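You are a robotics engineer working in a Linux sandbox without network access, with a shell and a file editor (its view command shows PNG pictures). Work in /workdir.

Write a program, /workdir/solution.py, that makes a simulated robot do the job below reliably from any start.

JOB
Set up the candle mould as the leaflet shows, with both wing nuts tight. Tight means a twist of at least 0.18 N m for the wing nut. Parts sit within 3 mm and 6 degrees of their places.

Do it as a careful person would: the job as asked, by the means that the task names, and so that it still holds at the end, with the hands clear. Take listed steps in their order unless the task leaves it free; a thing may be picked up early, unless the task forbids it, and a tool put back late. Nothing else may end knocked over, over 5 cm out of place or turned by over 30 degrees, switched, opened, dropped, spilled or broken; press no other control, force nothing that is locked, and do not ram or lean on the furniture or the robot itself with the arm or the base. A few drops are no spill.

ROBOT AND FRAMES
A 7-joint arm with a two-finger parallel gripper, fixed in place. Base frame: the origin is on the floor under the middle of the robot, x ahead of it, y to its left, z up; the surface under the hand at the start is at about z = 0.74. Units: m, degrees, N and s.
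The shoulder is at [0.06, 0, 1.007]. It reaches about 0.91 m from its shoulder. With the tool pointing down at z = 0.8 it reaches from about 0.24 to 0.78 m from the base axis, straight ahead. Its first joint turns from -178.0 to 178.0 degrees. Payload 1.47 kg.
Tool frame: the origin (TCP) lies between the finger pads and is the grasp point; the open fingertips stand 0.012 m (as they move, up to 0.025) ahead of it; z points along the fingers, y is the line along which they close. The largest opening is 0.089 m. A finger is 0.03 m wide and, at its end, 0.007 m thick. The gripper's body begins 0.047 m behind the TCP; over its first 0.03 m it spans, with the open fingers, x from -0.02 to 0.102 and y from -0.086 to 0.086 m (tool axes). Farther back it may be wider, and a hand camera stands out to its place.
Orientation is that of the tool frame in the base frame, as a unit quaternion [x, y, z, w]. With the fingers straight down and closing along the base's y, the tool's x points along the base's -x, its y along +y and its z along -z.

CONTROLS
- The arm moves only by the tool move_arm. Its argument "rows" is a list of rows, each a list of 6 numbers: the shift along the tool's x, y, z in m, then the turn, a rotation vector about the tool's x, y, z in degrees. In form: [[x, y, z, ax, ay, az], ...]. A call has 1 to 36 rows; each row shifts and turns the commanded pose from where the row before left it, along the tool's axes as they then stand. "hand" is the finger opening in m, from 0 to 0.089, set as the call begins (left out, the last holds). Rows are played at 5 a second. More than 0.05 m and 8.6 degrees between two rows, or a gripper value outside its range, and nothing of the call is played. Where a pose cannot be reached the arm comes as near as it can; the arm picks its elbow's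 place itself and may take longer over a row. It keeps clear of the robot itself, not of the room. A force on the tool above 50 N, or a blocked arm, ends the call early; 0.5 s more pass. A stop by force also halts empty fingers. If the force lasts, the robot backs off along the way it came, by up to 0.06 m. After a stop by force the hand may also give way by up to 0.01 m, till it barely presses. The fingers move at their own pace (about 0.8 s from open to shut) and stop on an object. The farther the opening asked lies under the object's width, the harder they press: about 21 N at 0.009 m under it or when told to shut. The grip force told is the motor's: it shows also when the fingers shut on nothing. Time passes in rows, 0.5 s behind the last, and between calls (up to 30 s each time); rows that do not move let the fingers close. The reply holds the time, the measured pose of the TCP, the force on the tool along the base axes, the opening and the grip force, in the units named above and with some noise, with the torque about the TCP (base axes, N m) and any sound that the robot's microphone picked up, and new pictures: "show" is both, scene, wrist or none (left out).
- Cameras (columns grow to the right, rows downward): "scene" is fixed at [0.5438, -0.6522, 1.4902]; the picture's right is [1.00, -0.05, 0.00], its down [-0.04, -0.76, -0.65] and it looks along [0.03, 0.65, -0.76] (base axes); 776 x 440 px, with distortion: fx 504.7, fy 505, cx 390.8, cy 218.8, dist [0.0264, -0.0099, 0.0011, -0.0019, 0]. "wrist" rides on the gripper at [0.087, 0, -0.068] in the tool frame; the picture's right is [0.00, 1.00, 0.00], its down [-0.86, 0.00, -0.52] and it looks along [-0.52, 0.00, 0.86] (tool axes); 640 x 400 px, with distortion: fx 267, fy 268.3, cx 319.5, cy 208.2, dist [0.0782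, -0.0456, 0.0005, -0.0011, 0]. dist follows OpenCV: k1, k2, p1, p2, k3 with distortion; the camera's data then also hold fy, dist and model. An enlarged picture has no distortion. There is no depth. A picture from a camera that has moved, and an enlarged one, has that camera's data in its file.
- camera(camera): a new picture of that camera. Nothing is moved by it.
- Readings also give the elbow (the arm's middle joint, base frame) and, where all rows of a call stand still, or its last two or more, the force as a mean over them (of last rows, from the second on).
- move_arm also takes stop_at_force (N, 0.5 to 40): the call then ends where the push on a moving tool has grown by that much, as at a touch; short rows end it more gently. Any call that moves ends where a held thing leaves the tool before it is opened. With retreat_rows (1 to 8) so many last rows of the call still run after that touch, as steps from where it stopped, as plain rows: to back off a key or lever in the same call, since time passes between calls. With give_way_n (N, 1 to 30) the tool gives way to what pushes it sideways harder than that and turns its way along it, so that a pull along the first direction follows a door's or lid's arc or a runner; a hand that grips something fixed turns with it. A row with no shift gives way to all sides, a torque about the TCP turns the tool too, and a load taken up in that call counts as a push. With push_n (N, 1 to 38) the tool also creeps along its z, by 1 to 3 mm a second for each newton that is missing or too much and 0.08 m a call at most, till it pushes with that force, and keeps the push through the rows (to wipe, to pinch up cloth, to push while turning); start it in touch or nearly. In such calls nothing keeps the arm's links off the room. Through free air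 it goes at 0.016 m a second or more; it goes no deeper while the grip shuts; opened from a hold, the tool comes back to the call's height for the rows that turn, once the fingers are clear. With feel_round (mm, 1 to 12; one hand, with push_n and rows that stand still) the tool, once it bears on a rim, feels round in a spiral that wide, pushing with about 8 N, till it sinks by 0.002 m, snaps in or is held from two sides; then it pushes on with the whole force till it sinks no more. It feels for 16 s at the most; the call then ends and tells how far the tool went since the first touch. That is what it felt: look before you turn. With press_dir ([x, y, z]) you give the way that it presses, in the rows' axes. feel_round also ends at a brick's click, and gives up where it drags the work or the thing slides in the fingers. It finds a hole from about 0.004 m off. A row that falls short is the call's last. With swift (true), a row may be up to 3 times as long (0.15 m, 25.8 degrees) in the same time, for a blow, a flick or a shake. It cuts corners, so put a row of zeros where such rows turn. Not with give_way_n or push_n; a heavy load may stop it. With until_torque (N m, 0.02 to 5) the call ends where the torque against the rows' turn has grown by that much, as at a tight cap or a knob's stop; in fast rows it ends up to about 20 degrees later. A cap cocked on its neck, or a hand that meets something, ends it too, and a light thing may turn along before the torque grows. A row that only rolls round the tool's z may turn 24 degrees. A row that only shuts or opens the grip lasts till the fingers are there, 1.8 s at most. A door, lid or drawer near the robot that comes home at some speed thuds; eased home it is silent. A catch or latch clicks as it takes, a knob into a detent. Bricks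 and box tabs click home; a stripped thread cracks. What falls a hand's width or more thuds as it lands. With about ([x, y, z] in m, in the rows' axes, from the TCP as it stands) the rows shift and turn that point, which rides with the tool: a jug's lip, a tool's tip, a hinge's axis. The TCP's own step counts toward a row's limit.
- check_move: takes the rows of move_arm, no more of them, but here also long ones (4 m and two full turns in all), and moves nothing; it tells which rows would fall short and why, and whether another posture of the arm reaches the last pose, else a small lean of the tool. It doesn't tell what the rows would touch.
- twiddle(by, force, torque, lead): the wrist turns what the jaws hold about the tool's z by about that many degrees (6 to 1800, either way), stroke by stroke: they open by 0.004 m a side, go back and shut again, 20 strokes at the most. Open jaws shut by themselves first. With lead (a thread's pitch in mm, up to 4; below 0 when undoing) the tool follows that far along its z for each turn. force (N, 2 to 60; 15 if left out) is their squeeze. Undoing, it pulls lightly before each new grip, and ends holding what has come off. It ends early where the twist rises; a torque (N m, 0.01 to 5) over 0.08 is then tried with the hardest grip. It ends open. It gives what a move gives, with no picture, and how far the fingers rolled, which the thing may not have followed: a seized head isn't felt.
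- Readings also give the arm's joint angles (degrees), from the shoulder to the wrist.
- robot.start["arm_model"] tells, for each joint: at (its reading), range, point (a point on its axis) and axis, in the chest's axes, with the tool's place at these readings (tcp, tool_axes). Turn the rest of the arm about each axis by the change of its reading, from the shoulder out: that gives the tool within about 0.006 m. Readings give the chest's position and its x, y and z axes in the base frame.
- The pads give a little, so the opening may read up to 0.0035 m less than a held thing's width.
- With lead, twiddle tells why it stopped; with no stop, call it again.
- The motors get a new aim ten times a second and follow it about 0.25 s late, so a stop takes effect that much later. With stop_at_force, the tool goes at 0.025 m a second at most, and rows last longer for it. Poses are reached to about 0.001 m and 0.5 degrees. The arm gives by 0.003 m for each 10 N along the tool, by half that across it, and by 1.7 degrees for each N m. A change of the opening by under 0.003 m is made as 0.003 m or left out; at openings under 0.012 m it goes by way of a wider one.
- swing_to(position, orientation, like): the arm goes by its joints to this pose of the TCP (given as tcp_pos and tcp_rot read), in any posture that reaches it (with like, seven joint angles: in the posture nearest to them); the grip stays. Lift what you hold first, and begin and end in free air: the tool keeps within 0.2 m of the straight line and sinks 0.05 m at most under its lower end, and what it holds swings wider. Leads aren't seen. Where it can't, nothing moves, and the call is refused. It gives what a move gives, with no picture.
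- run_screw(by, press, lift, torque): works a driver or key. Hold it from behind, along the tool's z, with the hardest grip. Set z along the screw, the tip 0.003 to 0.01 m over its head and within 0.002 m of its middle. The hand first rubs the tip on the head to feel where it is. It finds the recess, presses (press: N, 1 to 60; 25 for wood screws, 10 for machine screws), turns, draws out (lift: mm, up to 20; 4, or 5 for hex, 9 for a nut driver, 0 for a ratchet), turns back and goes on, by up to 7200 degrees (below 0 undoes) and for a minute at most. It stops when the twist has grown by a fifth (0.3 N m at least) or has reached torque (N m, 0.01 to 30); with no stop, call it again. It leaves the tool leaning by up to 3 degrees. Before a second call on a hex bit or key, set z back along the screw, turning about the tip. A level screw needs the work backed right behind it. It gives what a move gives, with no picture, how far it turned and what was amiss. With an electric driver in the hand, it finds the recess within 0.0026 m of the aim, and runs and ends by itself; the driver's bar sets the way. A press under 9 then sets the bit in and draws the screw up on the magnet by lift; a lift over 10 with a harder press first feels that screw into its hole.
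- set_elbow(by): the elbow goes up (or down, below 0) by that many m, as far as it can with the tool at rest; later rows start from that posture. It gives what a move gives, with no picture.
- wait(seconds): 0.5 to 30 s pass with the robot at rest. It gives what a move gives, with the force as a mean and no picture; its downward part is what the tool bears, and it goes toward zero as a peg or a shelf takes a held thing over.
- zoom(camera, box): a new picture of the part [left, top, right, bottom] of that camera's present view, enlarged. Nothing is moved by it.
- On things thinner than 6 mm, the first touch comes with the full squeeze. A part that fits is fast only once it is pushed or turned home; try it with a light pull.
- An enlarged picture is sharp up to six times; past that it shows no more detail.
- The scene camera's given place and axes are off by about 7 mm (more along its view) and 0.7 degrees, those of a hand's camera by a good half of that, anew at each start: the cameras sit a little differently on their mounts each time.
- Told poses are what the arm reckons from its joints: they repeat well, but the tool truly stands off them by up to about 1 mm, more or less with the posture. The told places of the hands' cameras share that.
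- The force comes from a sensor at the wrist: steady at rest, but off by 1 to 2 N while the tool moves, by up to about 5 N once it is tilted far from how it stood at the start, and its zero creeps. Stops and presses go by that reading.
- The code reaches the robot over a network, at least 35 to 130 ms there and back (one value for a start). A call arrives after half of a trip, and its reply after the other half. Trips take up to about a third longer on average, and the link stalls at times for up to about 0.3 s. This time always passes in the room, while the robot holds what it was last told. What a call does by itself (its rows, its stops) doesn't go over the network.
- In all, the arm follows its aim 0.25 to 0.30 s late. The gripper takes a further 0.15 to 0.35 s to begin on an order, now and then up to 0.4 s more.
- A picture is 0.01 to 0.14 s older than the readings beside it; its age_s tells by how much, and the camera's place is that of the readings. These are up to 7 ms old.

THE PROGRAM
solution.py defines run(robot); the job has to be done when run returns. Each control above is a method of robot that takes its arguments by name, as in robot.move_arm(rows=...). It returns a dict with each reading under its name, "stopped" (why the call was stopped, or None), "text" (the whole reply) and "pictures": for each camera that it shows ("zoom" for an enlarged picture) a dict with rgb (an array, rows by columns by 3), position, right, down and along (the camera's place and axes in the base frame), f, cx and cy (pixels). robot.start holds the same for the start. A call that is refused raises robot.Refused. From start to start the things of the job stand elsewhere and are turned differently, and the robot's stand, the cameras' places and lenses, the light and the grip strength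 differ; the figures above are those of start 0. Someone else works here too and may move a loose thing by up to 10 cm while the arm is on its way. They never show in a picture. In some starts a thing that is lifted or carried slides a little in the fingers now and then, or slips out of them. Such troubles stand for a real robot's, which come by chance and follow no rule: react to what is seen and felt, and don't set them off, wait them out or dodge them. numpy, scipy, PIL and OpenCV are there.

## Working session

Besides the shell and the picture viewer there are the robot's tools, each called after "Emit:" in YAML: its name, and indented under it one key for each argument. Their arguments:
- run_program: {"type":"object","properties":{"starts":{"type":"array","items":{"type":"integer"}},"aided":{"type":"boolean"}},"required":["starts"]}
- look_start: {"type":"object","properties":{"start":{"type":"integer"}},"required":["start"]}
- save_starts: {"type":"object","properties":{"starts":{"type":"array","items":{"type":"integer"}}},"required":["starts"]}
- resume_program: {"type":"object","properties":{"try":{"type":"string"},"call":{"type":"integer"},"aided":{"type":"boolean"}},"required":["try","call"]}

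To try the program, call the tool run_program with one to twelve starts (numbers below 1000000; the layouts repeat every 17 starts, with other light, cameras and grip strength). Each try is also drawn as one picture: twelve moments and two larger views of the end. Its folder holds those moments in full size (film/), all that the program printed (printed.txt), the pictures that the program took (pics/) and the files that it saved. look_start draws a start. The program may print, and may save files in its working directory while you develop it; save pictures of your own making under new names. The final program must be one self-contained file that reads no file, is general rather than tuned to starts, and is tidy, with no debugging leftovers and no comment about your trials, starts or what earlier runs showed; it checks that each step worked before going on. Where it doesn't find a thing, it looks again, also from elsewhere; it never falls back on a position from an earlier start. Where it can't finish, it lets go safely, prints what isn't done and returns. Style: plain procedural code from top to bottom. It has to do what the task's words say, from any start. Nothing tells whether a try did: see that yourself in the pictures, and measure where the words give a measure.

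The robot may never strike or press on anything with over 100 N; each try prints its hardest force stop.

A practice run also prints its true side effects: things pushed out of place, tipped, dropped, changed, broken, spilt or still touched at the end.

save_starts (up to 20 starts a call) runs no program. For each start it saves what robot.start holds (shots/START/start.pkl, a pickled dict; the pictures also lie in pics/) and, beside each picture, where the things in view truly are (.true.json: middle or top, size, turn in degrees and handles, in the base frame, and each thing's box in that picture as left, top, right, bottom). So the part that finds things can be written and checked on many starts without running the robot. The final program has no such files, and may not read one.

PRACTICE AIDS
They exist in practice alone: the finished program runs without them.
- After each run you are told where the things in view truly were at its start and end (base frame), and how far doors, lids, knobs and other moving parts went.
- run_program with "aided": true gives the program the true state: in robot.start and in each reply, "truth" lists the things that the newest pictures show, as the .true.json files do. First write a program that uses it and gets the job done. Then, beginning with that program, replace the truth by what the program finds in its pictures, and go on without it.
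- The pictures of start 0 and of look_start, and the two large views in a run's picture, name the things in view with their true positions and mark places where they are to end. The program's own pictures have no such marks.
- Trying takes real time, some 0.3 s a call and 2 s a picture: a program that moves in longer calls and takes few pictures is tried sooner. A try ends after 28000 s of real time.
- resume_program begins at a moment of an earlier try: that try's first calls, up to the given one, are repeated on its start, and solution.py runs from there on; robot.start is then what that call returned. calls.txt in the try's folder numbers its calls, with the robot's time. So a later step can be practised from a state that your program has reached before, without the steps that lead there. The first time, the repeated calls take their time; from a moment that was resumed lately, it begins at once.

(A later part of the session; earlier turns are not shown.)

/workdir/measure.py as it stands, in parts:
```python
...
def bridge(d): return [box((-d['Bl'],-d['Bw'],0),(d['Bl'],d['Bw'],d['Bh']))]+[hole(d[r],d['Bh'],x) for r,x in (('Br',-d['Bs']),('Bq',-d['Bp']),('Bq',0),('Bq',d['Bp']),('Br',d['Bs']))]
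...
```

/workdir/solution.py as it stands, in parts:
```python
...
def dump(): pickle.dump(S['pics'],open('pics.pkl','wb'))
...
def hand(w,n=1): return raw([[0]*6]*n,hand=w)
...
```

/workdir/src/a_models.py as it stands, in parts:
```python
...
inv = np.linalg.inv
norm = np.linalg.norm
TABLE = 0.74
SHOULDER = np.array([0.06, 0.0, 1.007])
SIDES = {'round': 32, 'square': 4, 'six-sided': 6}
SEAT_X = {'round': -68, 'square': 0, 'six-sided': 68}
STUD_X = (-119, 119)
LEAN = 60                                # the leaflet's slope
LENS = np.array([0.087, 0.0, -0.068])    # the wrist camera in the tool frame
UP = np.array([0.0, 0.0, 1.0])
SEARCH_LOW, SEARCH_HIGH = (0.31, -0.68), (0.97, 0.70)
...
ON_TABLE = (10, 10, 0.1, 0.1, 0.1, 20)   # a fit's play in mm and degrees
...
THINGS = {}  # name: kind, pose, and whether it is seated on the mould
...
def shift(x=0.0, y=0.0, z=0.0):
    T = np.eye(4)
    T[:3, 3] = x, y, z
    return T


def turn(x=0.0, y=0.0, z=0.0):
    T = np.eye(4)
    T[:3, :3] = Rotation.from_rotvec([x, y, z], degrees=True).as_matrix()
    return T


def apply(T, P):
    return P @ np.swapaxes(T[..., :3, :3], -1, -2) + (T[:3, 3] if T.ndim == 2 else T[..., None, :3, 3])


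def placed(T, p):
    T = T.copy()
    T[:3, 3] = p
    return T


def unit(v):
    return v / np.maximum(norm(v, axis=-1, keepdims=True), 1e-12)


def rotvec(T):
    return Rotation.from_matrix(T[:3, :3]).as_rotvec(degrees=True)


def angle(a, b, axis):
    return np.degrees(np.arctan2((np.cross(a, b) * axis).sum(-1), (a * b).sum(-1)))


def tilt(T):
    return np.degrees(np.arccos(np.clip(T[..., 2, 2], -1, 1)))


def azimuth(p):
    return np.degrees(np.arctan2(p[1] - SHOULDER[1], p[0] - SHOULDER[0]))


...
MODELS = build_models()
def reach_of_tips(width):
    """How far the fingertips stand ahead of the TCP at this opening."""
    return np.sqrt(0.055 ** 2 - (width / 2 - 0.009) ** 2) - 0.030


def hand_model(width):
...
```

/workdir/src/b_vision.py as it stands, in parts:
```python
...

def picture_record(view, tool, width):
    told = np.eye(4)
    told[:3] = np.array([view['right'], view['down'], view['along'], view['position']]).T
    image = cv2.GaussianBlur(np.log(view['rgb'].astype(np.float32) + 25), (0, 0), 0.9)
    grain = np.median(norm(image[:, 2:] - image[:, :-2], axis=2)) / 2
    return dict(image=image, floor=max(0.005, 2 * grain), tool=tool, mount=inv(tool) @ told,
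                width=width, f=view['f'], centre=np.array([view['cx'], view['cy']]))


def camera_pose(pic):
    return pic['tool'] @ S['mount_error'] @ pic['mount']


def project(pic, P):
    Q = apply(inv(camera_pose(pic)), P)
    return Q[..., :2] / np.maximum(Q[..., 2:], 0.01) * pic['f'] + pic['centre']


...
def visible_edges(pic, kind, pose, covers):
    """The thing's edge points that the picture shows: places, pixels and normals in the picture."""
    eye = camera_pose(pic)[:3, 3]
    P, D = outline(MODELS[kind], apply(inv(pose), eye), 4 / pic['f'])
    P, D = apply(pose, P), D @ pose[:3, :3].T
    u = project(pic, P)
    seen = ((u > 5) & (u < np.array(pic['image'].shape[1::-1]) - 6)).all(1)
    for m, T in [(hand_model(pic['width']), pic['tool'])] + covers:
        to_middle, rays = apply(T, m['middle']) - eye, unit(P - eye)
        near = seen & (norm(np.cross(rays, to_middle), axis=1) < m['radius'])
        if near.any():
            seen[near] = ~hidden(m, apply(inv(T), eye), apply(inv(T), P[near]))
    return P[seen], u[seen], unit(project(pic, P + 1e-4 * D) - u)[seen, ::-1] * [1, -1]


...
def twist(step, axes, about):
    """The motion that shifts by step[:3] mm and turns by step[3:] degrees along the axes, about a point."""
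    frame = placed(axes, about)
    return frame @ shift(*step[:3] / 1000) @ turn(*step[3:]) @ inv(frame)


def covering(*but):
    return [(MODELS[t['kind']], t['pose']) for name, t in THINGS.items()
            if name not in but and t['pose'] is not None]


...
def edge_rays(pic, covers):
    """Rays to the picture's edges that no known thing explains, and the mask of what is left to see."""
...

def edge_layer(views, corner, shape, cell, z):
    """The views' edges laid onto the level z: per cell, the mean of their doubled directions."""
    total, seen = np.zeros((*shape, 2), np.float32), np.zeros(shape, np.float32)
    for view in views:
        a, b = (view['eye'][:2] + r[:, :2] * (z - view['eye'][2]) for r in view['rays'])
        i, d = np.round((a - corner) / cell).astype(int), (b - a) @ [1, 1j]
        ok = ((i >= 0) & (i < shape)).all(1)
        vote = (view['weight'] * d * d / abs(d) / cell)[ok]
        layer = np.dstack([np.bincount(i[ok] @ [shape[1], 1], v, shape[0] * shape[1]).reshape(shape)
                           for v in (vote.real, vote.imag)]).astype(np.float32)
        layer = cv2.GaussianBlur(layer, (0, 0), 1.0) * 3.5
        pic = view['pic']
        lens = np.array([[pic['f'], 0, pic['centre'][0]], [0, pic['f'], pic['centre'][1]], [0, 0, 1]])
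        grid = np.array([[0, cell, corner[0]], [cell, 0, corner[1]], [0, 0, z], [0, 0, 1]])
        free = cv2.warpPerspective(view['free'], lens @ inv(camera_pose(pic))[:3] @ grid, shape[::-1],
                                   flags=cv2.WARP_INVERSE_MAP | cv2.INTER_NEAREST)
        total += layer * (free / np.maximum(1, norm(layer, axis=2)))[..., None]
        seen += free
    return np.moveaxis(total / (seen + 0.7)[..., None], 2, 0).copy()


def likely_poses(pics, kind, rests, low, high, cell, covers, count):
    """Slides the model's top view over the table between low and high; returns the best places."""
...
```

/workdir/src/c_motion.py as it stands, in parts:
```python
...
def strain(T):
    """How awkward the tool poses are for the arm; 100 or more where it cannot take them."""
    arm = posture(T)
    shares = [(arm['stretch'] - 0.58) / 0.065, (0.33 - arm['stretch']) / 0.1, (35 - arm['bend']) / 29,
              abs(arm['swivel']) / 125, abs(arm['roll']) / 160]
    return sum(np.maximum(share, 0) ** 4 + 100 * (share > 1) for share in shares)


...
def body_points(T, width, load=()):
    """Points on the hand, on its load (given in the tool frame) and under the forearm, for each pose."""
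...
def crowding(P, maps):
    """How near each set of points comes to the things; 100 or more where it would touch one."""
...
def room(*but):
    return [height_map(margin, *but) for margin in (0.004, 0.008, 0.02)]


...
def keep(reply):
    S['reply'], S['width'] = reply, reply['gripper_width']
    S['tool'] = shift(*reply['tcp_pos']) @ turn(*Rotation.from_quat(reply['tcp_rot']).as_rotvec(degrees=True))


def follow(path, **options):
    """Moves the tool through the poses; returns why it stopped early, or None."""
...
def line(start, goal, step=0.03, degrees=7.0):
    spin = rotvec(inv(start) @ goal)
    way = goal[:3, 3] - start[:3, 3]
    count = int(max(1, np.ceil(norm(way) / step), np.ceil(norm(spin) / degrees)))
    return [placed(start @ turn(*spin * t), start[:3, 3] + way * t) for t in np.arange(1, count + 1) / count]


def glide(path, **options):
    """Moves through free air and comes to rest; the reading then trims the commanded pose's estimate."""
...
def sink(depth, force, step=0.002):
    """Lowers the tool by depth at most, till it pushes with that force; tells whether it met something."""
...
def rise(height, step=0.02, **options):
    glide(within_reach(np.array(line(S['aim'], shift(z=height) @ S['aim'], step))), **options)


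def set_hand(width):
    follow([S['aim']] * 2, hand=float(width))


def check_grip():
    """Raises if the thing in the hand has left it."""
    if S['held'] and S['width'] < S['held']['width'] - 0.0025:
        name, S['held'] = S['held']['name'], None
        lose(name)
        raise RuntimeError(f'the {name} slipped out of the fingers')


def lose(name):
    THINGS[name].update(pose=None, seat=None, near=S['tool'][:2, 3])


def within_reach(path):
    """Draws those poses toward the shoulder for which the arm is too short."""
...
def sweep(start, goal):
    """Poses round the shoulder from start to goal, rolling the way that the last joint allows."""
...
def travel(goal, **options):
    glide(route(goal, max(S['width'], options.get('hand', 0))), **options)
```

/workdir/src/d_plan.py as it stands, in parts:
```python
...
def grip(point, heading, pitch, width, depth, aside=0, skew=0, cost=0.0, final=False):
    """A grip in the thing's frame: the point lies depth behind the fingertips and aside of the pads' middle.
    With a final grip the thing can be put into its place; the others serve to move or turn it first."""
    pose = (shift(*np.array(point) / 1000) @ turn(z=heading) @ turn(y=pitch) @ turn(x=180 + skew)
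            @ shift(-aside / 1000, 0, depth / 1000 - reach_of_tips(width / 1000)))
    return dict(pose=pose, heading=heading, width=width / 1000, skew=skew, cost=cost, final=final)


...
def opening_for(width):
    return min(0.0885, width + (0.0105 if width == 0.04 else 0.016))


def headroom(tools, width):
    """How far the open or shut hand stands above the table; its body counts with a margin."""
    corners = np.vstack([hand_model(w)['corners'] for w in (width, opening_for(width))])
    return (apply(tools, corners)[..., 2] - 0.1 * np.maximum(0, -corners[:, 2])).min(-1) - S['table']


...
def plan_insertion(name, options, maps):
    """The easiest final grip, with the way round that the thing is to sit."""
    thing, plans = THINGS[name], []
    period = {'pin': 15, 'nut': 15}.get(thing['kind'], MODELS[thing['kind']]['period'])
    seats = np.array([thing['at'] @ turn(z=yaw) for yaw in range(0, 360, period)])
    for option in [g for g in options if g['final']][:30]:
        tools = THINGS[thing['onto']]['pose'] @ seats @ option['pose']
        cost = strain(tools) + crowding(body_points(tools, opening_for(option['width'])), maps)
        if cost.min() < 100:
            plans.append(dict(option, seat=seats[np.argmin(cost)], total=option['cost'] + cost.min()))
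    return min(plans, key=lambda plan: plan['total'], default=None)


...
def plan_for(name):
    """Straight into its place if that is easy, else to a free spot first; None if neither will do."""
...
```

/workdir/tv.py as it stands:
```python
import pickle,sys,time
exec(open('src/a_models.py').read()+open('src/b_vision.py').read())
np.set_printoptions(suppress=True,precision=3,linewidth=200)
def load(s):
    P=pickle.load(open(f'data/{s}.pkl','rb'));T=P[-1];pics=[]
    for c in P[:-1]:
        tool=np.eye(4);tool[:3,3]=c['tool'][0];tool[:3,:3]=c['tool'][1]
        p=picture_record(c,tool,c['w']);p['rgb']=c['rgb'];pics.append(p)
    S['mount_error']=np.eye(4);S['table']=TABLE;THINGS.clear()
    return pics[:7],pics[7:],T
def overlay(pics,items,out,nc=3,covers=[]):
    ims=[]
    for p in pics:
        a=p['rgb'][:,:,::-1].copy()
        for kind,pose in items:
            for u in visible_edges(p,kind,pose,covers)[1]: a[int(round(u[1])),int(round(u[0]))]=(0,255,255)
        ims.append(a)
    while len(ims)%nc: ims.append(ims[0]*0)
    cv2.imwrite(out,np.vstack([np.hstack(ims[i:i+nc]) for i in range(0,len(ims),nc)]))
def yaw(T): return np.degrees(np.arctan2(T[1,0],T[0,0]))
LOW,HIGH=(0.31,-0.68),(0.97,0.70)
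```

```bash
cd /workdir && python - <<'E'
p='/workdir/src/d_plan.py';s=open(p).read()
s=s.replace("""    for option in [g for g in options if g['final']][:30]:
        tools""","""    for option in [g for g in options if g['final']]:
        if any(plan['total'] <= option['cost'] for plan in plans):
            break
        tools""")
open(p,'w').write(s)

p='/workdir/src/b_vision.py';s=open(p).read()
s=s.replace("""def picture_record(view, tool, width):
    told = np.eye(4)""","""def picture_record(view, tool, riders):
    \"\"\"A picture made ready for edge work; riders are the meshes and poses of the hand and its load.\"\"\"
    told = np.eye(4)""")
s=s.replace("width=width, f=view['f']","riders=riders, f=view['f']")
s=s.replace("[(hand_model(pic['width']), pic['tool'])] + covers","pic['riders'] + covers")
s=s.replace("""def edge_layer(views""","""def from_above(pic, image, corner, shape, cell, z):
    \"\"\"An image of the picture's size, laid onto a grid at the level z.\"\"\"
    lens = np.array([[pic['f'], 0, pic['centre'][0]], [0, pic['f'], pic['centre'][1]], [0, 0, 1]])
    grid = np.array([[0, cell, corner[0]], [cell, 0, corner[1]], [0, 0, z], [0, 0, 1]])
    return cv2.warpPerspective(image, lens @ inv(camera_pose(pic))[:3] @ grid, shape[::-1],
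                               flags=cv2.WARP_INVERSE_MAP | cv2.INTER_LINEAR)


def edge_layer(views""")
a=s.index("        pic = view['pic']\n");b=s.index("        total += layer")
s=s[:a]+"        free = from_above(view['pic'], view['free'], corner, shape, cell, z)\n"+s[b:]
s+='''

def blobs(pics, low, high, covers, count):
    """Places on the table where edges of all directions crowd together, as on a small unknown thing."""
    cell = 0.002
    shape = tuple(int(n) for n in (np.array(high) - low) / cell)
    total, seen = np.zeros(shape, np.float32), np.zeros(shape, np.float32)
    for pic in pics:
        free, image = (from_above(pic, a, low, shape, cell, S['table'] + 0.008)
                       for a in (edge_rays(pic, covers)['free'], pic['image']))
        gx, gy = (cv2.Sobel(image, cv2.CV_32F, *d) / 8 for d in ((1, 0), (0, 1)))
        z = ((gx + 1j * gy) ** 2).sum(2)
        z *= cv2.erode(free, np.ones((3, 3))) / (abs(z) + 0.03 ** 2)
        size, c, s, share = (cv2.GaussianBlur(a.astype(np.float32), (0, 0), 4) for a in (abs(z), z.real, z.imag, free))
        total += size - np.hypot(c, s)
        seen += share
    score = total / (seen + 0.7)
    score -= 1.5 * cv2.GaussianBlur(score, (0, 0), 20)
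    places = []
    for _ in range(count):
        i, j = np.unravel_index(np.argmax(score), shape)
        places.append(np.array([low[0] + i * cell, low[1] + j * cell, S['table']]))
        score[max(0, i - 14):i + 15, max(0, j - 14):j + 15] = -1
    return places
'''
open(p,'w').write(s)
p='/workdir/tv.py';s=open(p).read()
s=s.replace("picture_record(c,tool,c['w'])","picture_record(c,tool,[(hand_model(c['w']),tool)])")
open(p,'w').write(s)
p='/workdir/src/c_motion.py';s=open(p).read()
s=s.replace("""def lose(name):
    THINGS[name].update(pose=None, seat=None, near=S['tool'][:2, 3])


""","")
s=s.replace("""        name, S['held'] = S['held']['name'], None
        lose(name)
""","""        name = S['held']['name']
        THINGS[name]['last'], S['held'] = S['tool'] @ S['held']['pose'], None
""")
open(p,'w').write(s)
E
cat > src/e_seek.py <<'E'


# ---------------------------------------------------------------- looking

def snap(points=None, margin=0.01):
    """A picture from the wrist camera, enlarged on these points, or of its whole view."""
    box = [0, 0, 640, 400]
    if points is not None:
        lens = dict(S['lens'], tool=S['tool'])
        u = np.clip(project(lens, np.atleast_2d(points)), 0, [640, 400])
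        rim = margin * lens['f'] / norm(np.atleast_2d(points).mean(0) - camera_pose(lens)[:3, 3])
        half = np.clip(((np.ptp(u, axis=0) / 2 + rim) / [1.6, 1]).max(), 34, 200) * np.array([1.6, 1])
        middle = np.clip((u.min(0) + u.max(0)) / 2, half, [640, 400] - half)
        box = [int(v) for v in (*middle - half, *middle + half)]
    view = S['robot'].zoom(camera='wrist', box=box)['pictures']['zoom']
    riders = [(hand_model(S['width']), S['tool'])]
    if S['held']:
        riders.append((MODELS[THINGS[S['held']['name']]['kind']], S['tool'] @ S['held']['pose']))
    return picture_record(view, S['tool'], riders)


def corners_of(name):
    return apply(THINGS[name]['pose'], MODELS[THINGS[name]['kind']]['V'])


def viewpoint(point, distance, heading, lean):
    T = turn(z=azimuth(point) + heading) @ turn(y=-lean) @ turn(x=180)
    return placed(T, point - apply(T, LENS + distance * np.array([-0.34, 0, 0.94])))


def go_and_see(point, distance=0.22, heading=0):
    """Takes the camera to where it has the point in the clear part of its view."""
    choices = np.array(list(product((0, 0.05, 0.1), (0, -45, 45, -90, 90), (20, 5, 35, 50))))
    tools = np.array([viewpoint(point, distance + more, heading + aside, lean) for more, aside, lean in choices])
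    cost = strain(tools) + crowding(body_points(tools, S['width']), room()) + abs(choices - [0, 0, 20]) @ [15, 0.01, 0.03]
    travel(tools[np.argmin(cost)])


def riding_on(name):
    return [n for other, t in THINGS.items() if t['on'] == name for n in (other, *riding_on(other))]


def put(name, pose):
    """Notes a thing's new pose; what stands on it goes along."""
    thing = THINGS[name]
    for other in riding_on(name):
        if THINGS[other]['pose'] is not None:
            THINGS[other]['pose'] = pose @ inv(thing['last']) @ THINGS[other]['pose']
    thing.update(pose=pose, last=pose)


def refresh(name, pics, play, span):
    """Fits a thing anew near its noted pose; tells whether the pictures show it there."""
    thing = THINGS[name]
    pose, share = fit(pics, thing['kind'], thing['pose'], play, span, covering(name))
    if share > SEEN:
        put(name, pose)
    return share > SEEN


def candidates(pics, name, rests, low, high, cell=0.002, count=4):
    """Poses of the thing on the table, with the pictures' support for them, the best first."""
    kind, covers = THINGS[name]['kind'], covering(name, *riding_on(name))
    fits = [fit(pics, kind, pose, ON_TABLE, 2.5 * cell, covers)
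            for _, pose in likely_poses(pics, kind, rests, low, high, cell, covers, count)]
    return sorted(fits, key=lambda f: -f[1])


def inspect(name, point):
    """Looks closely for the thing round a point that is in view; notes it if it is there."""
    kind = THINGS[name]['kind']
    m, covers = MODELS[kind], covering(name, *riding_on(name))
    pic = snap(point, m['radius'] + 0.025)
    cell = float(np.clip(m['radius'] / 25, 0.001, 0.003))
    fits = [f for rest in m['rests'] for f in candidates([pic], name, [rest], point[:2] - 0.02, point[:2] + 0.02, cell, 2)]
    pose = max(fits, key=lambda f: f[1])[0]
    pose, share = fit([pic], kind, pose, (3, 3, 0.3, 2, 2, 5), 0.0015, covers)
    if share > FOUND:
        put(name, nearest_twin(name, pose))
    return share > FOUND


def nearest_twin(name, pose):
    """Of the poses that look alike, the one that suits the job."""
    thing = THINGS[name]
    if 'tube' in thing['kind'] and pose[:3, 2] @ [*unit(pose[:2, 3] - SHOULDER[:2]), -5] > 0:
        return pose @ shift(z=0.08) @ turn(x=180)
    if name == 'block' and pose[:3, 0] @ thing['last'][:3, 0] < 0:
        return pose @ turn(z=180)
    return pose


def survey():
    """Pictures of the whole table."""
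    pics = []
    for heading, radius, lean in ((0, 0.45, 20), (-35, 0.45, 20), (-36, 0.7, 25), (-12, 0.7, 25),
                                  (12, 0.7, 25), (36, 0.7, 25), (38, 0.45, 20)):
        T = turn(z=heading) @ turn(y=-lean) @ turn(x=180)
        eye = apply(turn(z=heading), np.array([radius, 0, 1.1])) + [*SHOULDER[:2], 0]
        travel(placed(T, eye - apply(T, LENS)), **({} if S['held'] else dict(hand=0.0)))
        pics.append(snap())
    return pics


def hints(pics, name, low, high):
    """Places that are worth a closer look for the thing."""
    kind = THINGS[name]['kind']
    places = blobs(pics, low, high, covering(name, *riding_on(name)), 3)
    if kind != 'nut':
        fits = [f for rest in MODELS[kind]['rests'] for f in candidates(pics, name, [rest], low, high, count=2)]
        places = [pose[:3, 3] for pose, _ in sorted(fits, key=lambda f: -f[1])[:2]] + places[:1]
    return places


def seek(name, pics=None):
    """Finds a thing that is not where it was: first round its last place, then on the whole table."""
    thing = THINGS[name]
    thing['pose'] = None
    for heading in (0, None, 90):
        if heading is None or thing['last'] is None:
            low, high, views = SEARCH_LOW, SEARCH_HIGH, pics or survey()
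            pics = None
        else:
            point = np.array([*thing['last'][:2, 3], S['table']])
            go_and_see(point, 0.27, heading)
            low, high, views = point[:2] - 0.14, point[:2] + 0.14, [snap(point, 0.16)]
        for place in hints(views, name, low, high):
            go_and_see(place, 0.17 + MODELS[thing['kind']]['radius'], heading or 0)
            if inspect(name, place):
                return
    raise LookupError(f'the {name} was not found')


def find_base(pics):
    """Finds the mould's base, and from views all round it how the camera truly sits on the hand."""
    pose = candidates(pics, 'base', MODELS['base']['rests'], SEARCH_LOW, SEARCH_HIGH, 0.004, 2)[0][0]
    put('base', pose)
    middle, views, results = pose[:3, 3] + 0.04 * UP, list(pics), []
    for heading, lean in ((90, 0), (0, 40), (0, 0), (-90, 20), (-140, 0)):
        travel(viewpoint(middle, 0.28, heading, lean))
        views.append(snap(middle, 0.13))
    for yaw in (0, 180):
        S['mount_error'], fitted = np.eye(4), pose @ turn(z=yaw)
        for span in (0.012, 0.002):
            fitted, share = fit(views, 'base', fitted, (10, 10, 3, 0.05, 0.05, 10), span, [],
                                mount_play=(5, 5, 5, 0.6, 0.6, 0.6))
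        results.append((share, fitted, S['mount_error']))
    share, pose, S['mount_error'] = max(results, key=lambda result: result[0])
    S['table'] = pose[2, 3]
    put('base', pose)
    return share > FOUND


def find_things():
    for _ in range(3):
        S['mount_error'], S['table'], THINGS['base']['pose'] = np.eye(4), TABLE, None
        pics = survey()
        if find_base(pics):
            break
    else:
        raise LookupError('the base was not found')
    for name in ('leaflet', 'block', 'bridge', *(f'{s} {part}' for part in ('tube', 'seal') for s in reversed(SIDES))):
        pose, share = candidates(pics, name, MODELS[name]['rests'][:1], SEARCH_LOW, SEARCH_HIGH,
                                 0.004 if name == 'leaflet' else 0.002)[0]
        put(name, fit(pics, name, pose, ON_TABLE, 0.004, covering())[0])
        if name == 'block':
            for i, shape in enumerate(SIDES):
                put(f'{shape} pin', THINGS[name]['pose'] @ shift(0.05 * (i - 1), 0, 0.004))
                THINGS[f'{shape} pin']['on'] = name
    for name in NUTS:
        seek(name, pics)
E
cat > src/f_task.py <<'E'


# ---------------------------------------------------------------- picking and placing

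def sight(name):
    """Checks from the hand's present place that the thing is still there, and refines its pose."""
    thing = THINGS[name]
    if thing['on'] == 'block':
        pic = snap(np.vstack([corners_of('block'), corners_of(name)]))
        if not refresh('block', [pic], ON_TABLE, 0.005):
            seek('block')
            return False
        return refresh(name, [snap(corners_of(name))], (0.7, 0.7, 0.5, 1.5, 1.5, 0.1), 0.002)
    pic = snap(corners_of(name), 0.015)
    play = (10, 10, 0.2, 4, 4, 20) if thing['kind'] == 'nut' else ON_TABLE
    return refresh(name, [pic], play, 0.005) and refresh(name, [pic], play, 0.0015)


def pick(name, plan):
    """Takes the thing with the planned grip; tells whether it is in the hand."""
    thing = THINGS[name]
    expected = thing['pose'] @ plan['pose']
    travel(shift(z=0.05) @ expected, hand=opening_for(plan['width']))
    if not sight(name):
        if thing['on'] != 'block':
            seek(name)
        return False
    if MODELS[thing['kind']]['period'] == 10 or thing['kind'] == 'pin':
        thing['pose'] = thing['pose'] @ turn(z=rotvec(inv(thing['pose']) @ expected @ inv(plan['pose']))[2])
    tool = thing['pose'] @ plan['pose']
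    if norm(tool[:3, 3] - expected[:3, 3]) > 0.008 or norm(rotvec(inv(expected) @ tool)) > 8:
        return False
    touch = thing['kind'] in ('nut', 'pin') and headroom(tool, plan['width']) < 0.003
    glide(line(S['aim'], shift(z=0.03) @ tool))
    if sink(0.025 if touch else 0.03, 6, 0.005) and S['tool'][2, 3] > tool[2, 3] + 0.006:
        rise(0.04)
        return False
    if touch:
        sink(0.01, 2.5, 0.001)
    set_hand(max(0.0, plan['width'] - 0.012))
    if not plan['width'] - 0.0065 < S['width'] < plan['width'] + 0.004 or S['width'] < 0.001:
        set_hand(opening_for(plan['width']))
        rise(0.05)
        return False
    pose = inv(S['tool']) @ thing['pose']
    pose[1, 3] -= apply(pose, apply(plan['pose'], reach_of_tips(plan['width']) * UP))[1]
    S['held'] = dict(name=name, pose=pose, width=S['width'], grip=plan)
    thing.update(pose=None, on=None)
    rise(0.03, 0.006)
    return True


def measure_load(pic):
    """Finds anew how the thing lies in the hand, where it may have slid; soft things are narrowed by the grip."""
    held = S['held']
    kind, tool = THINGS[held['name']]['kind'], pic['tool']
    squash = np.diag([1, min(1, (S['width'] + 0.0005) / held['grip']['width']) if 'seal' in kind else 1, 1, 1])
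    bare, covers = [dict(pic, riders=pic['riders'][:1])], covering()
    play = (3, 0.5, 2, 8 if held['grip']['skew'] else 1, 6, 2)
    pad, fits = np.array([0, 0, reach_of_tips(S['width']) - 0.008]), []
    for x, z, pitch in [(0, 0, 0), *product((0, -5, 5), (0, 5), (0, -10, 10))]:
        start = tool @ squash @ twist(np.array([x, 0, z, 0, pitch, 0]), np.eye(4), pad) @ held['pose']
        fits.append(fit(bare, kind, start, play, 0.003, covers, tool))
        if fits[0][1] > FOUND:
            break
    pose, share = fit(bare, kind, max(fits, key=lambda f: f[1])[0], play, 0.001, covers, tool)
    if share > SEEN:
        pose = inv(tool) @ pose
        held['pose'] = placed(turn(*rotvec(inv(squash) @ pose)), pose[:3, 3])
        pic['riders'][1] = MODELS[kind], tool @ held['pose']
    return share > SEEN


def load_corners():
    return apply(S['tool'] @ S['held']['pose'], MODELS[THINGS[S['held']['name']]['kind']]['V'])


def let_go():
    held, S['held'] = S['held'], None
    put(held['name'], S['tool'] @ held['pose'])
    set_hand(opening_for(held['grip']['width']))


def set_down(spot):
    """Sets the held thing on the table at that pose."""
    name = S['held']['name']
    travel(shift(z=0.025) @ spot @ inv(S['held']['pose']))
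    measure_load(snap(load_corners()))
    tool = spot @ inv(S['held']['pose'])
    if strain(tool) < 100 and headroom(tool, S['held']['grip']['width']) > -0.002:
        glide(line(S['aim'], shift(z=0.008) @ tool))
    sink(0.04, 3)
    check_grip()
    let_go()
    rise(0.05)
    put(name, placed(spot, [*THINGS[name]['pose'][:2, 3], spot[2, 3]]))


def seat_error(name, pose):
    """How far a pose is from the thing's place: sideways and upward in metres, and its tilt."""
    thing = THINGS[name]
    off = inv(THINGS[thing['onto']]['pose'] @ thing['at']) @ pose
    return norm(off[:2, 3]), off[2, 3], tilt(off)


def line_up(name, seat, gap, pics):
    """Holds the thing gap above its way in, and measures both it and what it goes onto."""
    thing = THINGS[name]
    onto = thing['onto']
    for _ in range(3):
        goal = THINGS[onto]['pose'] @ seat
        tool = shift(z=thing['entry'] + gap) @ goal @ inv(S['held']['pose'])
        if norm(tool[:2, 3] - S['aim'][:2, 3]) > 0.015:
            travel(tool)
        else:
            glide(line(S['aim'], tool))
        way_in = apply(goal, np.array([[0, 0, 0], [0, 0, thing['entry']]]))
        pics.append(snap(np.vstack([load_corners(), way_in]), gap))
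        if not measure_load(pics[-1]):
            pics.pop()
        elif refresh(onto, pics, (1, 1, 0.4, 0.05, 0.05, 0.3), 0.002):
            return
        else:
            pics.clear()
            seek('base')
    raise RuntimeError(f'the {name} could not be lined up')


def insert(name, seat):
    """Lowers the held thing into its place and lets go of it."""
    thing, pics = THINGS[name], []
    line_up(name, seat, 0.03, pics)
    for nudge in ((0, 0), (0, 0), (1, 0), (-1, 0), (0, 1), (0, -1), (2, 0), (-2, 0)):
        line_up(name, seat, 0.012, pics)
        tool = THINGS[thing['onto']]['pose'] @ seat @ inv(S['held']['pose'])
        tool = shift(*0.0007 * apply(turn(z=azimuth(tool[:3, 3])), np.array([*nudge, 0]))) @ tool
        glide(line(S['aim'], shift(z=thing['entry'] + 0.002) @ tool, 0.005))
        sink(thing['entry'] + 0.004, 4, 0.0015)
        check_grip()
        left = S['tool'][2, 3] - tool[2, 3]
        if left < thing['entry'] - 0.0015:
            sink(left + 0.004, thing['push'], 0.0015)
            check_grip()
            left = S['tool'][2, 3] - tool[2, 3]
        if left < thing['slack']:
            let_go()
            thing['on'] = thing['onto']
            put(name, THINGS[thing['onto']]['pose'] @ seat)
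            return
        rise(max(0.002, thing['entry'] + 0.006 - left), 0.005)
    raise RuntimeError(f'the {name} did not go in')


def press(name, force):
    """Presses a seal or a tube home with the fingertips."""
    width = 0.0 if 'seal' in name else 0.036
    top = corners_of(name)[:, 2].max() + reach_of_tips(width)
    upright = turn(z=angle(np.array([1, 0, 0]), S['aim'][:3, 0], UP)) @ turn(x=180)
    tool = placed(upright, [*THINGS[name]['pose'][:2, 3], top + 0.01])
    glide(line(S['aim'], placed(S['aim'], [*S['aim'][:2, 3], top + 0.014])) + [])
    glide(line(S['aim'], tool), hand=width)
    sink(0.024, force, 0.0015)


def is_seated(name):
    """Looks at a thing that was put into its place, and notes where it truly is."""
    thing = THINGS[name]
    pic = snap(corners_of(name), 0.02)
    refresh(thing['onto'], [pic], (0.5, 0.5, 0.3, 0.05, 0.05, 0.2), 0.0015)
    play = (1, 1, 3, 2, 2, 10 if thing['kind'] == 'nut' else 2)
    if not (refresh(name, [pic], play, 0.005) and refresh(name, [pic], play, 0.0015)):
        return False
    aside, above, lean = seat_error(name, thing['pose'])
    return aside < 0.0025 and abs(above) < 0.002 and lean < 4.5


def install(name, plan):
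    thing = THINGS[name]
    if not pick(name, plan):
        return
    if not plan['final']:
        set_down(plan['spot'])
        return
    insert(name, plan['seat'])
    if 'seal' in name or 'tube' in name:
        press(name, 30)
        rise(0.03, hand=0.07)
    else:
        rise(0.04)
    thing['done'] = is_seated(name)
    if not thing['done']:
        raise LookupError(f'the {name} is not seated')


def do_step(names):
    """Puts these things into their places, the easiest first."""
    for _ in range(8 * len(names)):
        todo = [name for name in names if not THINGS[name]['done']]
        if not todo:
            return
        try:
            for name in todo:
                if THINGS[name]['pose'] is None:
                    seek(name)
            plans = {name: plan for name in todo if (plan := plan_for(name))}
            if not plans:
                raise LookupError(f'the {todo[0]} lies where the hand cannot take it')
            name = min(plans, key=lambda name: plans[name]['cost'])
            install(name, plans[name])
        except RuntimeError as trouble:
            print('trying again:', trouble)
            clear_hand()
    raise LookupError('too many tries')


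def clear_hand():
    """Lifts the hand clear and sets down what it holds."""
    follow(line(S['aim'], shift(z=0.04) @ S['aim']))
    if S['held']:
        raise LookupError('still holding')


# ---------------------------------------------------------------- the wing nuts

def over_nut(name, height, roll):
    """The upright tool over a nut's stud, height above the tight nut's foot."""
    p = apply(THINGS['base']['pose'] @ THINGS[name]['at'], (height - 0.006) * UP)
    return placed(turn(z=azimuth(p)) @ turn(x=180) @ turn(z=roll), p)


def see_nut(name):
    """Looks at a nut on its stud: the tool's roll that closes along its wings, and its height over the bridge."""
    thing = THINGS[name]
    travel(over_nut(name, 0.065, 0), hand=0.056)
    pic = snap(corners_of(name), 0.025)
    refresh('base', [pic], (0.7, 0.7, 0.3, 0.05, 0.05, 0.2), 0.002)
    fits = [fit([pic], 'nut', thing['pose'] @ turn(z=yaw), (0.3, 0.3, 3, 1, 1, 15), 0.004, covering(name))
            for yaw in range(0, 180, 20)]
    pose, share = fit([pic], 'nut', max(fits, key=lambda f: f[1])[0], (0.3, 0.3, 3, 1, 1, 5), 0.001, covering(name))
    if share < SEEN:
        raise LookupError(f'the {name} is not on its stud')
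    put(name, pose)
    tool = over_nut(name, 0, 0)
    return angle(tool[:3, 1], pose[:3, 0], -UP), seat_error(name, pose)[1] + 0.006


def run_down(name, roll, strokes):
    """Turns the nut by its wing tips, half a turn a stroke; tells whether it has come down on the bridge."""
    roll = (roll + 160) % 180 - 160
    for _ in range(strokes):
        start = over_nut(name, 0.0315, roll)
        glide(sweep(S['aim'], placed(start, [*start[:2, 3], S['aim'][2, 3]]))[1:], hand=0.054)
        if S['aim'][2, 3] > start[2, 3] + 0.002:
            sink(S['aim'][2, 3] - start[2, 3], 8, 0.005)
        set_hand(0.028)
        if S['width'] < 0.035:
            set_hand(0.054)
            return False
        count = int((90 - roll) / 10) + 1
        stop = follow([start @ shift(z=a / 360000) @ turn(z=a) for a in np.linspace(0, 90 - roll, count + 1)[1:]],
                      until_torque=0.09)
        set_hand(0.054)
        if stop:
            return True
        roll = -90
    return False


def tighten(name, roll):
    """Sets the nearly shut fingers round the wings and turns in small steps; returns the twist reached."""
    roll = (roll + 90 + 110) % 180 - 110
    start = over_nut(name, 0.0107 + reach_of_tips(0.009), roll)
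    glide(sweep(S['aim'], shift(z=0.02) @ start)[1:], hand=0.009)
    if sink(0.02, 4, 0.002) and S['tool'][2, 3] > start[2, 3] + 0.003:
        rise(0.02)
        return 0.0
    follow([S['aim']] * 3)
    rest, twisted = S['reply']['torque'][2], 0.0
    for _ in range(90):
        follow([S['aim'] @ turn(z=2 if twisted < 0.06 else 1)] * 2)
        twisted = S['reply']['torque'][2] - rest
        if twisted > 0.32:
            break
    follow(line(S['aim'], S['aim'] @ turn(z=-7)))
    rise(0.025, 0.005)
    return twisted


def fasten():
    """Runs both nuts down by turns, so that the bridge stays level, and tightens them."""
    heights = dict.fromkeys(NUTS, 1.0)
    for _ in range(30):
        if not heights:
            break
        name = max(heights, key=heights.get)
        roll, height = see_nut(name)
        strokes = int(max(1, (height - 0.0012) / 0.0005))
        heights[name] = min(height, heights[name]) - 0.0005 * strokes
        if run_down(name, roll, strokes):
            del heights[name]
        rise(0.02)
    for name in NUTS * 2:
        THINGS[name]['tight'] = tighten(name, see_nut(name)[0]) > 0.25


# ---------------------------------------------------------------- the job

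def list_things():
    """Every part with what it goes onto and where; entry is the height at which its way in begins,
    slack what may be left of that when the hand lets go, and push the force for it."""
    def add(name, kind, onto=None, x=0, z=0, entry=0, slack=0, push=0):
        THINGS[name] = dict(kind=kind, pose=None, last=None, on=None, done=False, onto=onto, push=push,
                            at=shift(x / 1000, 0, z / 1000), entry=entry / 1000, slack=slack / 1000)

    THINGS.clear()
    for name in ('base', 'leaflet', 'block'):
        add(name, name)
    for shape in SIDES:
        add(f'{shape} seal', f'{shape} seal', 'base', SEAT_X[shape], 15, 6.2, 4.7, 12)
        add(f'{shape} pin', 'pin', f'{shape} seal', 0, 13, 12, 1.5, 15)
        add(f'{shape} tube', f'{shape} tube', f'{shape} seal', 0, 16, 9, 6, 12)
    add('bridge', 'bridge', 'base', 0, 111, 28, 1.5, 8)
    for name, x in zip(NUTS, STUD_X):
        add(name, 'nut', 'base', x, 131, 8, 3, 3)


def run(robot):
    list_things()
    S.update(robot=robot, held=None, table=TABLE, mount_error=np.eye(4))
    keep(robot.start)
    S['lens'] = picture_record(robot.start['pictures']['wrist'], S['tool'], [])
    home = shift(0.5, 0, 1.05) @ turn(x=180)
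    keep(robot.swing_to(position=[0.5, 0, 1.05], orientation=[1, 0, 0, 0], like=[0, 0, 0, 100, 0, 78, 0]))
    S['aim'] = S['tool']
    try:
        find_things()
        for part in ('seal', 'pin', 'tube', 'bridge', 'nut'):
            do_step([name for name in THINGS if part in name])
        fasten()
        travel(home)
    except (LookupError, RuntimeError) as trouble:
        print('not finished:', trouble)
E
python - <<'E'
p='/workdir/src/a_models.py';s=open(p).read()
s=s.replace("""LEAN = 60 ""","""NUTS = ('first nut', 'second nut')
LEAN = 60 """,1)
s=s.replace("""
S = {} ""","""SEEN, FOUND = 0.35, 0.5                  # the support that confirms a thing, and that finds it anew

S = {} """,1)
open(p,'w').write(s)
E
cat > dbg.py <<'E'


# ================= debugging wrapper (not part of the final program)
import pickle as _pk, time as _tm, traceback as _tb, os as _os
np.set_printoptions(suppress=True, precision=2, linewidth=200)
_L = open('log.txt', 'w'); _N = [0, 0]; _PICS = []; _depth = [0]
def _log(*a):
    print(f"{_N[1]:4d} {S.get('reply', {}).get('time', 0):6.1f}", '  ' * _depth[0], *a, file=_L, flush=True)
def _fmt(a):
    if isinstance(a, np.ndarray) and a.shape == (4, 4): return f"T{(a[:3,3]*1e3).round(1)} tilt{tilt(a):.1f} yaw{np.degrees(np.arctan2(a[1,0],a[0,0])):.1f}"
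    if isinstance(a, np.ndarray): return str((a * 1e3).round(1)) if a.size < 5 else 'arr'
    if isinstance(a, dict):
        return ('pic%d' % a['n']) if 'image' in a else str({k: (round(float(v), 3)) for k, v in a.items() if k in ('cost', 'total', 'final', 'width', 'skew', 'heading')})
    if isinstance(a, (list, tuple)): return '[' + ' '.join(_fmt(b) for b in a[:4]) + ']'
    if isinstance(a, (float, np.floating)): return f'{a:.4f}'
    return str(a)
def _wrap(name, after=None, enter=True):
    f = globals()[name]
    def g(*a, **k):
        if enter: _log('>', name, *map(_fmt, a))
        _depth[0] += enter
        try: r = f(*a, **k)
        finally: _depth[0] -= enter
        if after: _log('<', name, *([] if enter else map(_fmt, a)), '=', _fmt(r), after(r, *a))
        return r
    globals()[name] = g
def _state(*a):
    r = S['reply']
    return f"z{S['tool'][2,3]*1e3:.1f} err{((S['tool']-S['aim'])[:3,3]*1e3).round(1)} F{r['ft_force']} w{S['width']} g{r['grip_force']} J{[int(v) for v in r['joint angles']]}"
_pr = picture_record
def picture_record(view, tool, riders):
    p = _pr(view, tool, riders); p['n'] = _N[0]; _N[0] += 1; p['draw'] = view['rgb'][:, :, ::-1].copy()
    _os.makedirs('v', exist_ok=True); cv2.imwrite(f"v/{p['n']:03d}.jpg", p['draw'])
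    _PICS.append(dict(n=p['n'], view={k: (cv2.imencode('.png', v)[1] if k == 'rgb' else v) for k, v in view.items()}, tool=tool, width=S['width'], held=S['held'] and dict(S['held']), things={k: dict(t) for k, t in THINGS.items()}, mount=S['mount_error'], table=S['table']))
    return p
def _draw(pic, kind, pose, col, covers=[]):
    for u in visible_edges(pic, kind, pose, covers)[1]: pic['draw'][int(round(u[1])), int(round(u[0]))] = col
    cv2.imwrite(f"v/{pic['n']:03d}.jpg", pic['draw'], [cv2.IMWRITE_JPEG_QUALITY, 92])
_fit = fit; _last = [None]
def fit(pics, kind, pose, *a, **k):
    r = _fit(pics, kind, pose, *a, **k); _last[0] = (pics, kind, pose, *r); return r
def _showfit(*a):
    pics, kind, p0, p1, share = _last[0]
    _draw(pics[-1], kind, p1, (0, 255, 255) if share > SEEN else (0, 0, 255), [])
    return f"pic{pics[-1]['n']} share {share:.2f} d{((p1-p0)[:3,3]*1e3).round(1)} r{rotvec(p1@inv(p0)).round(1)} {_fmt(p1)}"
_rf = refresh
def refresh(name, pics, play, span):
    r = _rf(name, pics, play, span); _log('refresh', name, _showfit()); return r
_wrap('measure_load', lambda r, pic: _showfit() + (f" held {(S['held']['pose'][:3,3]*1e3).round(1)} vs plan {((S['held']['pose']-inv(S['held']['grip']['pose']))[:3,3]*1e3).round(1)} {rotvec(S['held']['pose']@S['held']['grip']['pose']).round(1)}"), False)
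_wrap('inspect', _showfit, False); _wrap('see_nut', _showfit)
for _n in ('sink', 'set_hand', 'travel'): _wrap(_n, _state, False)
for _n in ('pick', 'run_down', 'tighten'): _wrap(_n, lambda *a: '')
_wrap('is_seated', lambda r, name: _fmt(list(seat_error(name, THINGS[name]['pose']))) if THINGS[name]['pose'] is not None else '')
_wrap('find_base', lambda *a: f"{_fmt(THINGS['base']['pose'])} mount {((apply(S['mount_error'],LENS)-LENS)*1e3).round(1)} {rotvec(S['mount_error'])}")
_wrap('hints', lambda *a: '', False)
for _n in ('insert', 'set_down', 'seek', 'press', 'clear_hand'): _wrap(_n)
_run = run
def run(robot):
    class R:
        start = robot.start
        def __getattr__(self, n):
            def call(**k):
                _N[1] += 1; r = getattr(robot, n)(**k)
                extra = [l for l in r['text'].split('\n') if 'sound' in l or 'out of reach' in l or 'heard' in l or 'left the' in l]
                if extra or (r.get('stopped') and 'stop_at_force' not in k): _log('!!', r.get('stopped'), extra)
                if k.get('until_torque') or (n == 'move_arm' and len(k['rows']) == 2 and abs(k['rows'][0][5]) > 0.5 and 'hand' not in k and abs(k['rows'][0][5]) < 2.5): _log('tq', r['torque'], r['ft_force'], r['gripper_width'], r['joint angles'][6])
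                return r
            return call
    t = _tm.process_time()
    try: _run(R())
    except Exception: _tb.print_exc(); _log(_tb.format_exc())
    print('calls', _N[1], 'pics', _N[0], 'cpu', int(_tm.process_time() - t), 'time', S['reply']['time'], [n for n, t in THINGS.items() if t['onto'] and not t['done']])
    _pk.dump(_PICS, open('pics.pkl', 'wb'))
E
cat > build.sh <<'E'
cat src/a_models.py src/b_vision.py src/c_motion.py src/d_plan.py src/e_seek.py src/f_task.py > solution.py
[ "$1" = dbg ] && cat dbg.py >> solution.py
python -c "import ast;ast.parse(open('solution.py').read())"; wc -l solution.py
E
sh build.sh dbg; python t6.py 110 112 114
```

```text
1376 solution.py
8 4 brge 1.5/1.6 L11 MOVE
10 4 sibe 7.2/10.0 L50 c MOVE | nu 2 1.3/1.5 L10 MOVE
12 3 brge 3.1/3.1 L5 MOVE
```

Emit:
run_program:
  starts: [0]

```text
start 0: the program ran to its end; ended at 1193 s after 663 calls; force stops 0; side effects: none; picture: runs/018_start0/film.png
truly, at the start (base frame, m): round seal middle [0.644, -0.338, 0.752], turned -49.0 degrees; round mould tube middle [0.863, 0.264, 0.78], turned -135.0 degrees; wick pin middle [0.536, 0.219, 0.797], turned 85.0 degrees; square seal middle [0.481, -0.086, 0.752], turned -27.0 degrees; square mould tube middle [0.599, 0.434, 0.78], turned 152.0 degrees; wick pin middle [0.531, 0.17, 0.797], turned 85.0 degrees; six-sided seal middle [0.705, -0.207, 0.752], turned 88.0 degrees; six-sided mould tube middle [0.673, 0.188, 0.78], turned 22.0 degrees; wick pin middle [0.527, 0.12, 0.797], turned 85.0 degrees; wick bridge middle [0.812, 0.023, 0.747], turned -100.0 degrees; wing nut middle [0.551, -0.304, 0.748], turned 125.0 degrees; wing nut middle [0.514, -0.195, 0.748], turned 124.0 degrees; mould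 base middle [0.655, 0.0, 0.81], turned -90.0 degrees; pin block middle [0.531, 0.17, 0.748], turned -95.0 degrees
truly, at the end (base frame, m): round seal middle [0.656, 0.069, 0.767], turned 44.0 degrees; round mould tube middle [0.656, 0.069, 0.811], turned -142.0 degrees; wick pin middle [0.655, -0.068, 0.821], turned -31.0 degrees; square seal middle [0.655, 0.0, 0.767], turned 0.0 degrees; square mould tube middle [0.656, 0.0, 0.811], turned 0.0 degrees; wick pin middle [0.655, 0.0, 0.821], turned 30.0 degrees; six-sided seal middle [0.655, -0.068, 0.767], turned 90.0 degrees; six-sided mould tube middle [0.656, -0.068, 0.811], turned -150.0 degrees; wick pin middle [0.656, 0.069, 0.821], turned 145.0 degrees; wick bridge middle [0.655, 0.001, 0.858], turned 89.0 degrees; wing nut middle [0.655, -0.119, 0.875], turned 24.0 degrees; wing nut middle [0.655, 0.119, 0.875], turned -113.0 degrees; mould base middle [0.655, 0.0, 0.81], turned -90.0 degrees; pin block middle [0.531, 0.17, 0.748], turned -95.0 degrees
calls 663 pics 83 cpu 34 time 1192.5 []
```

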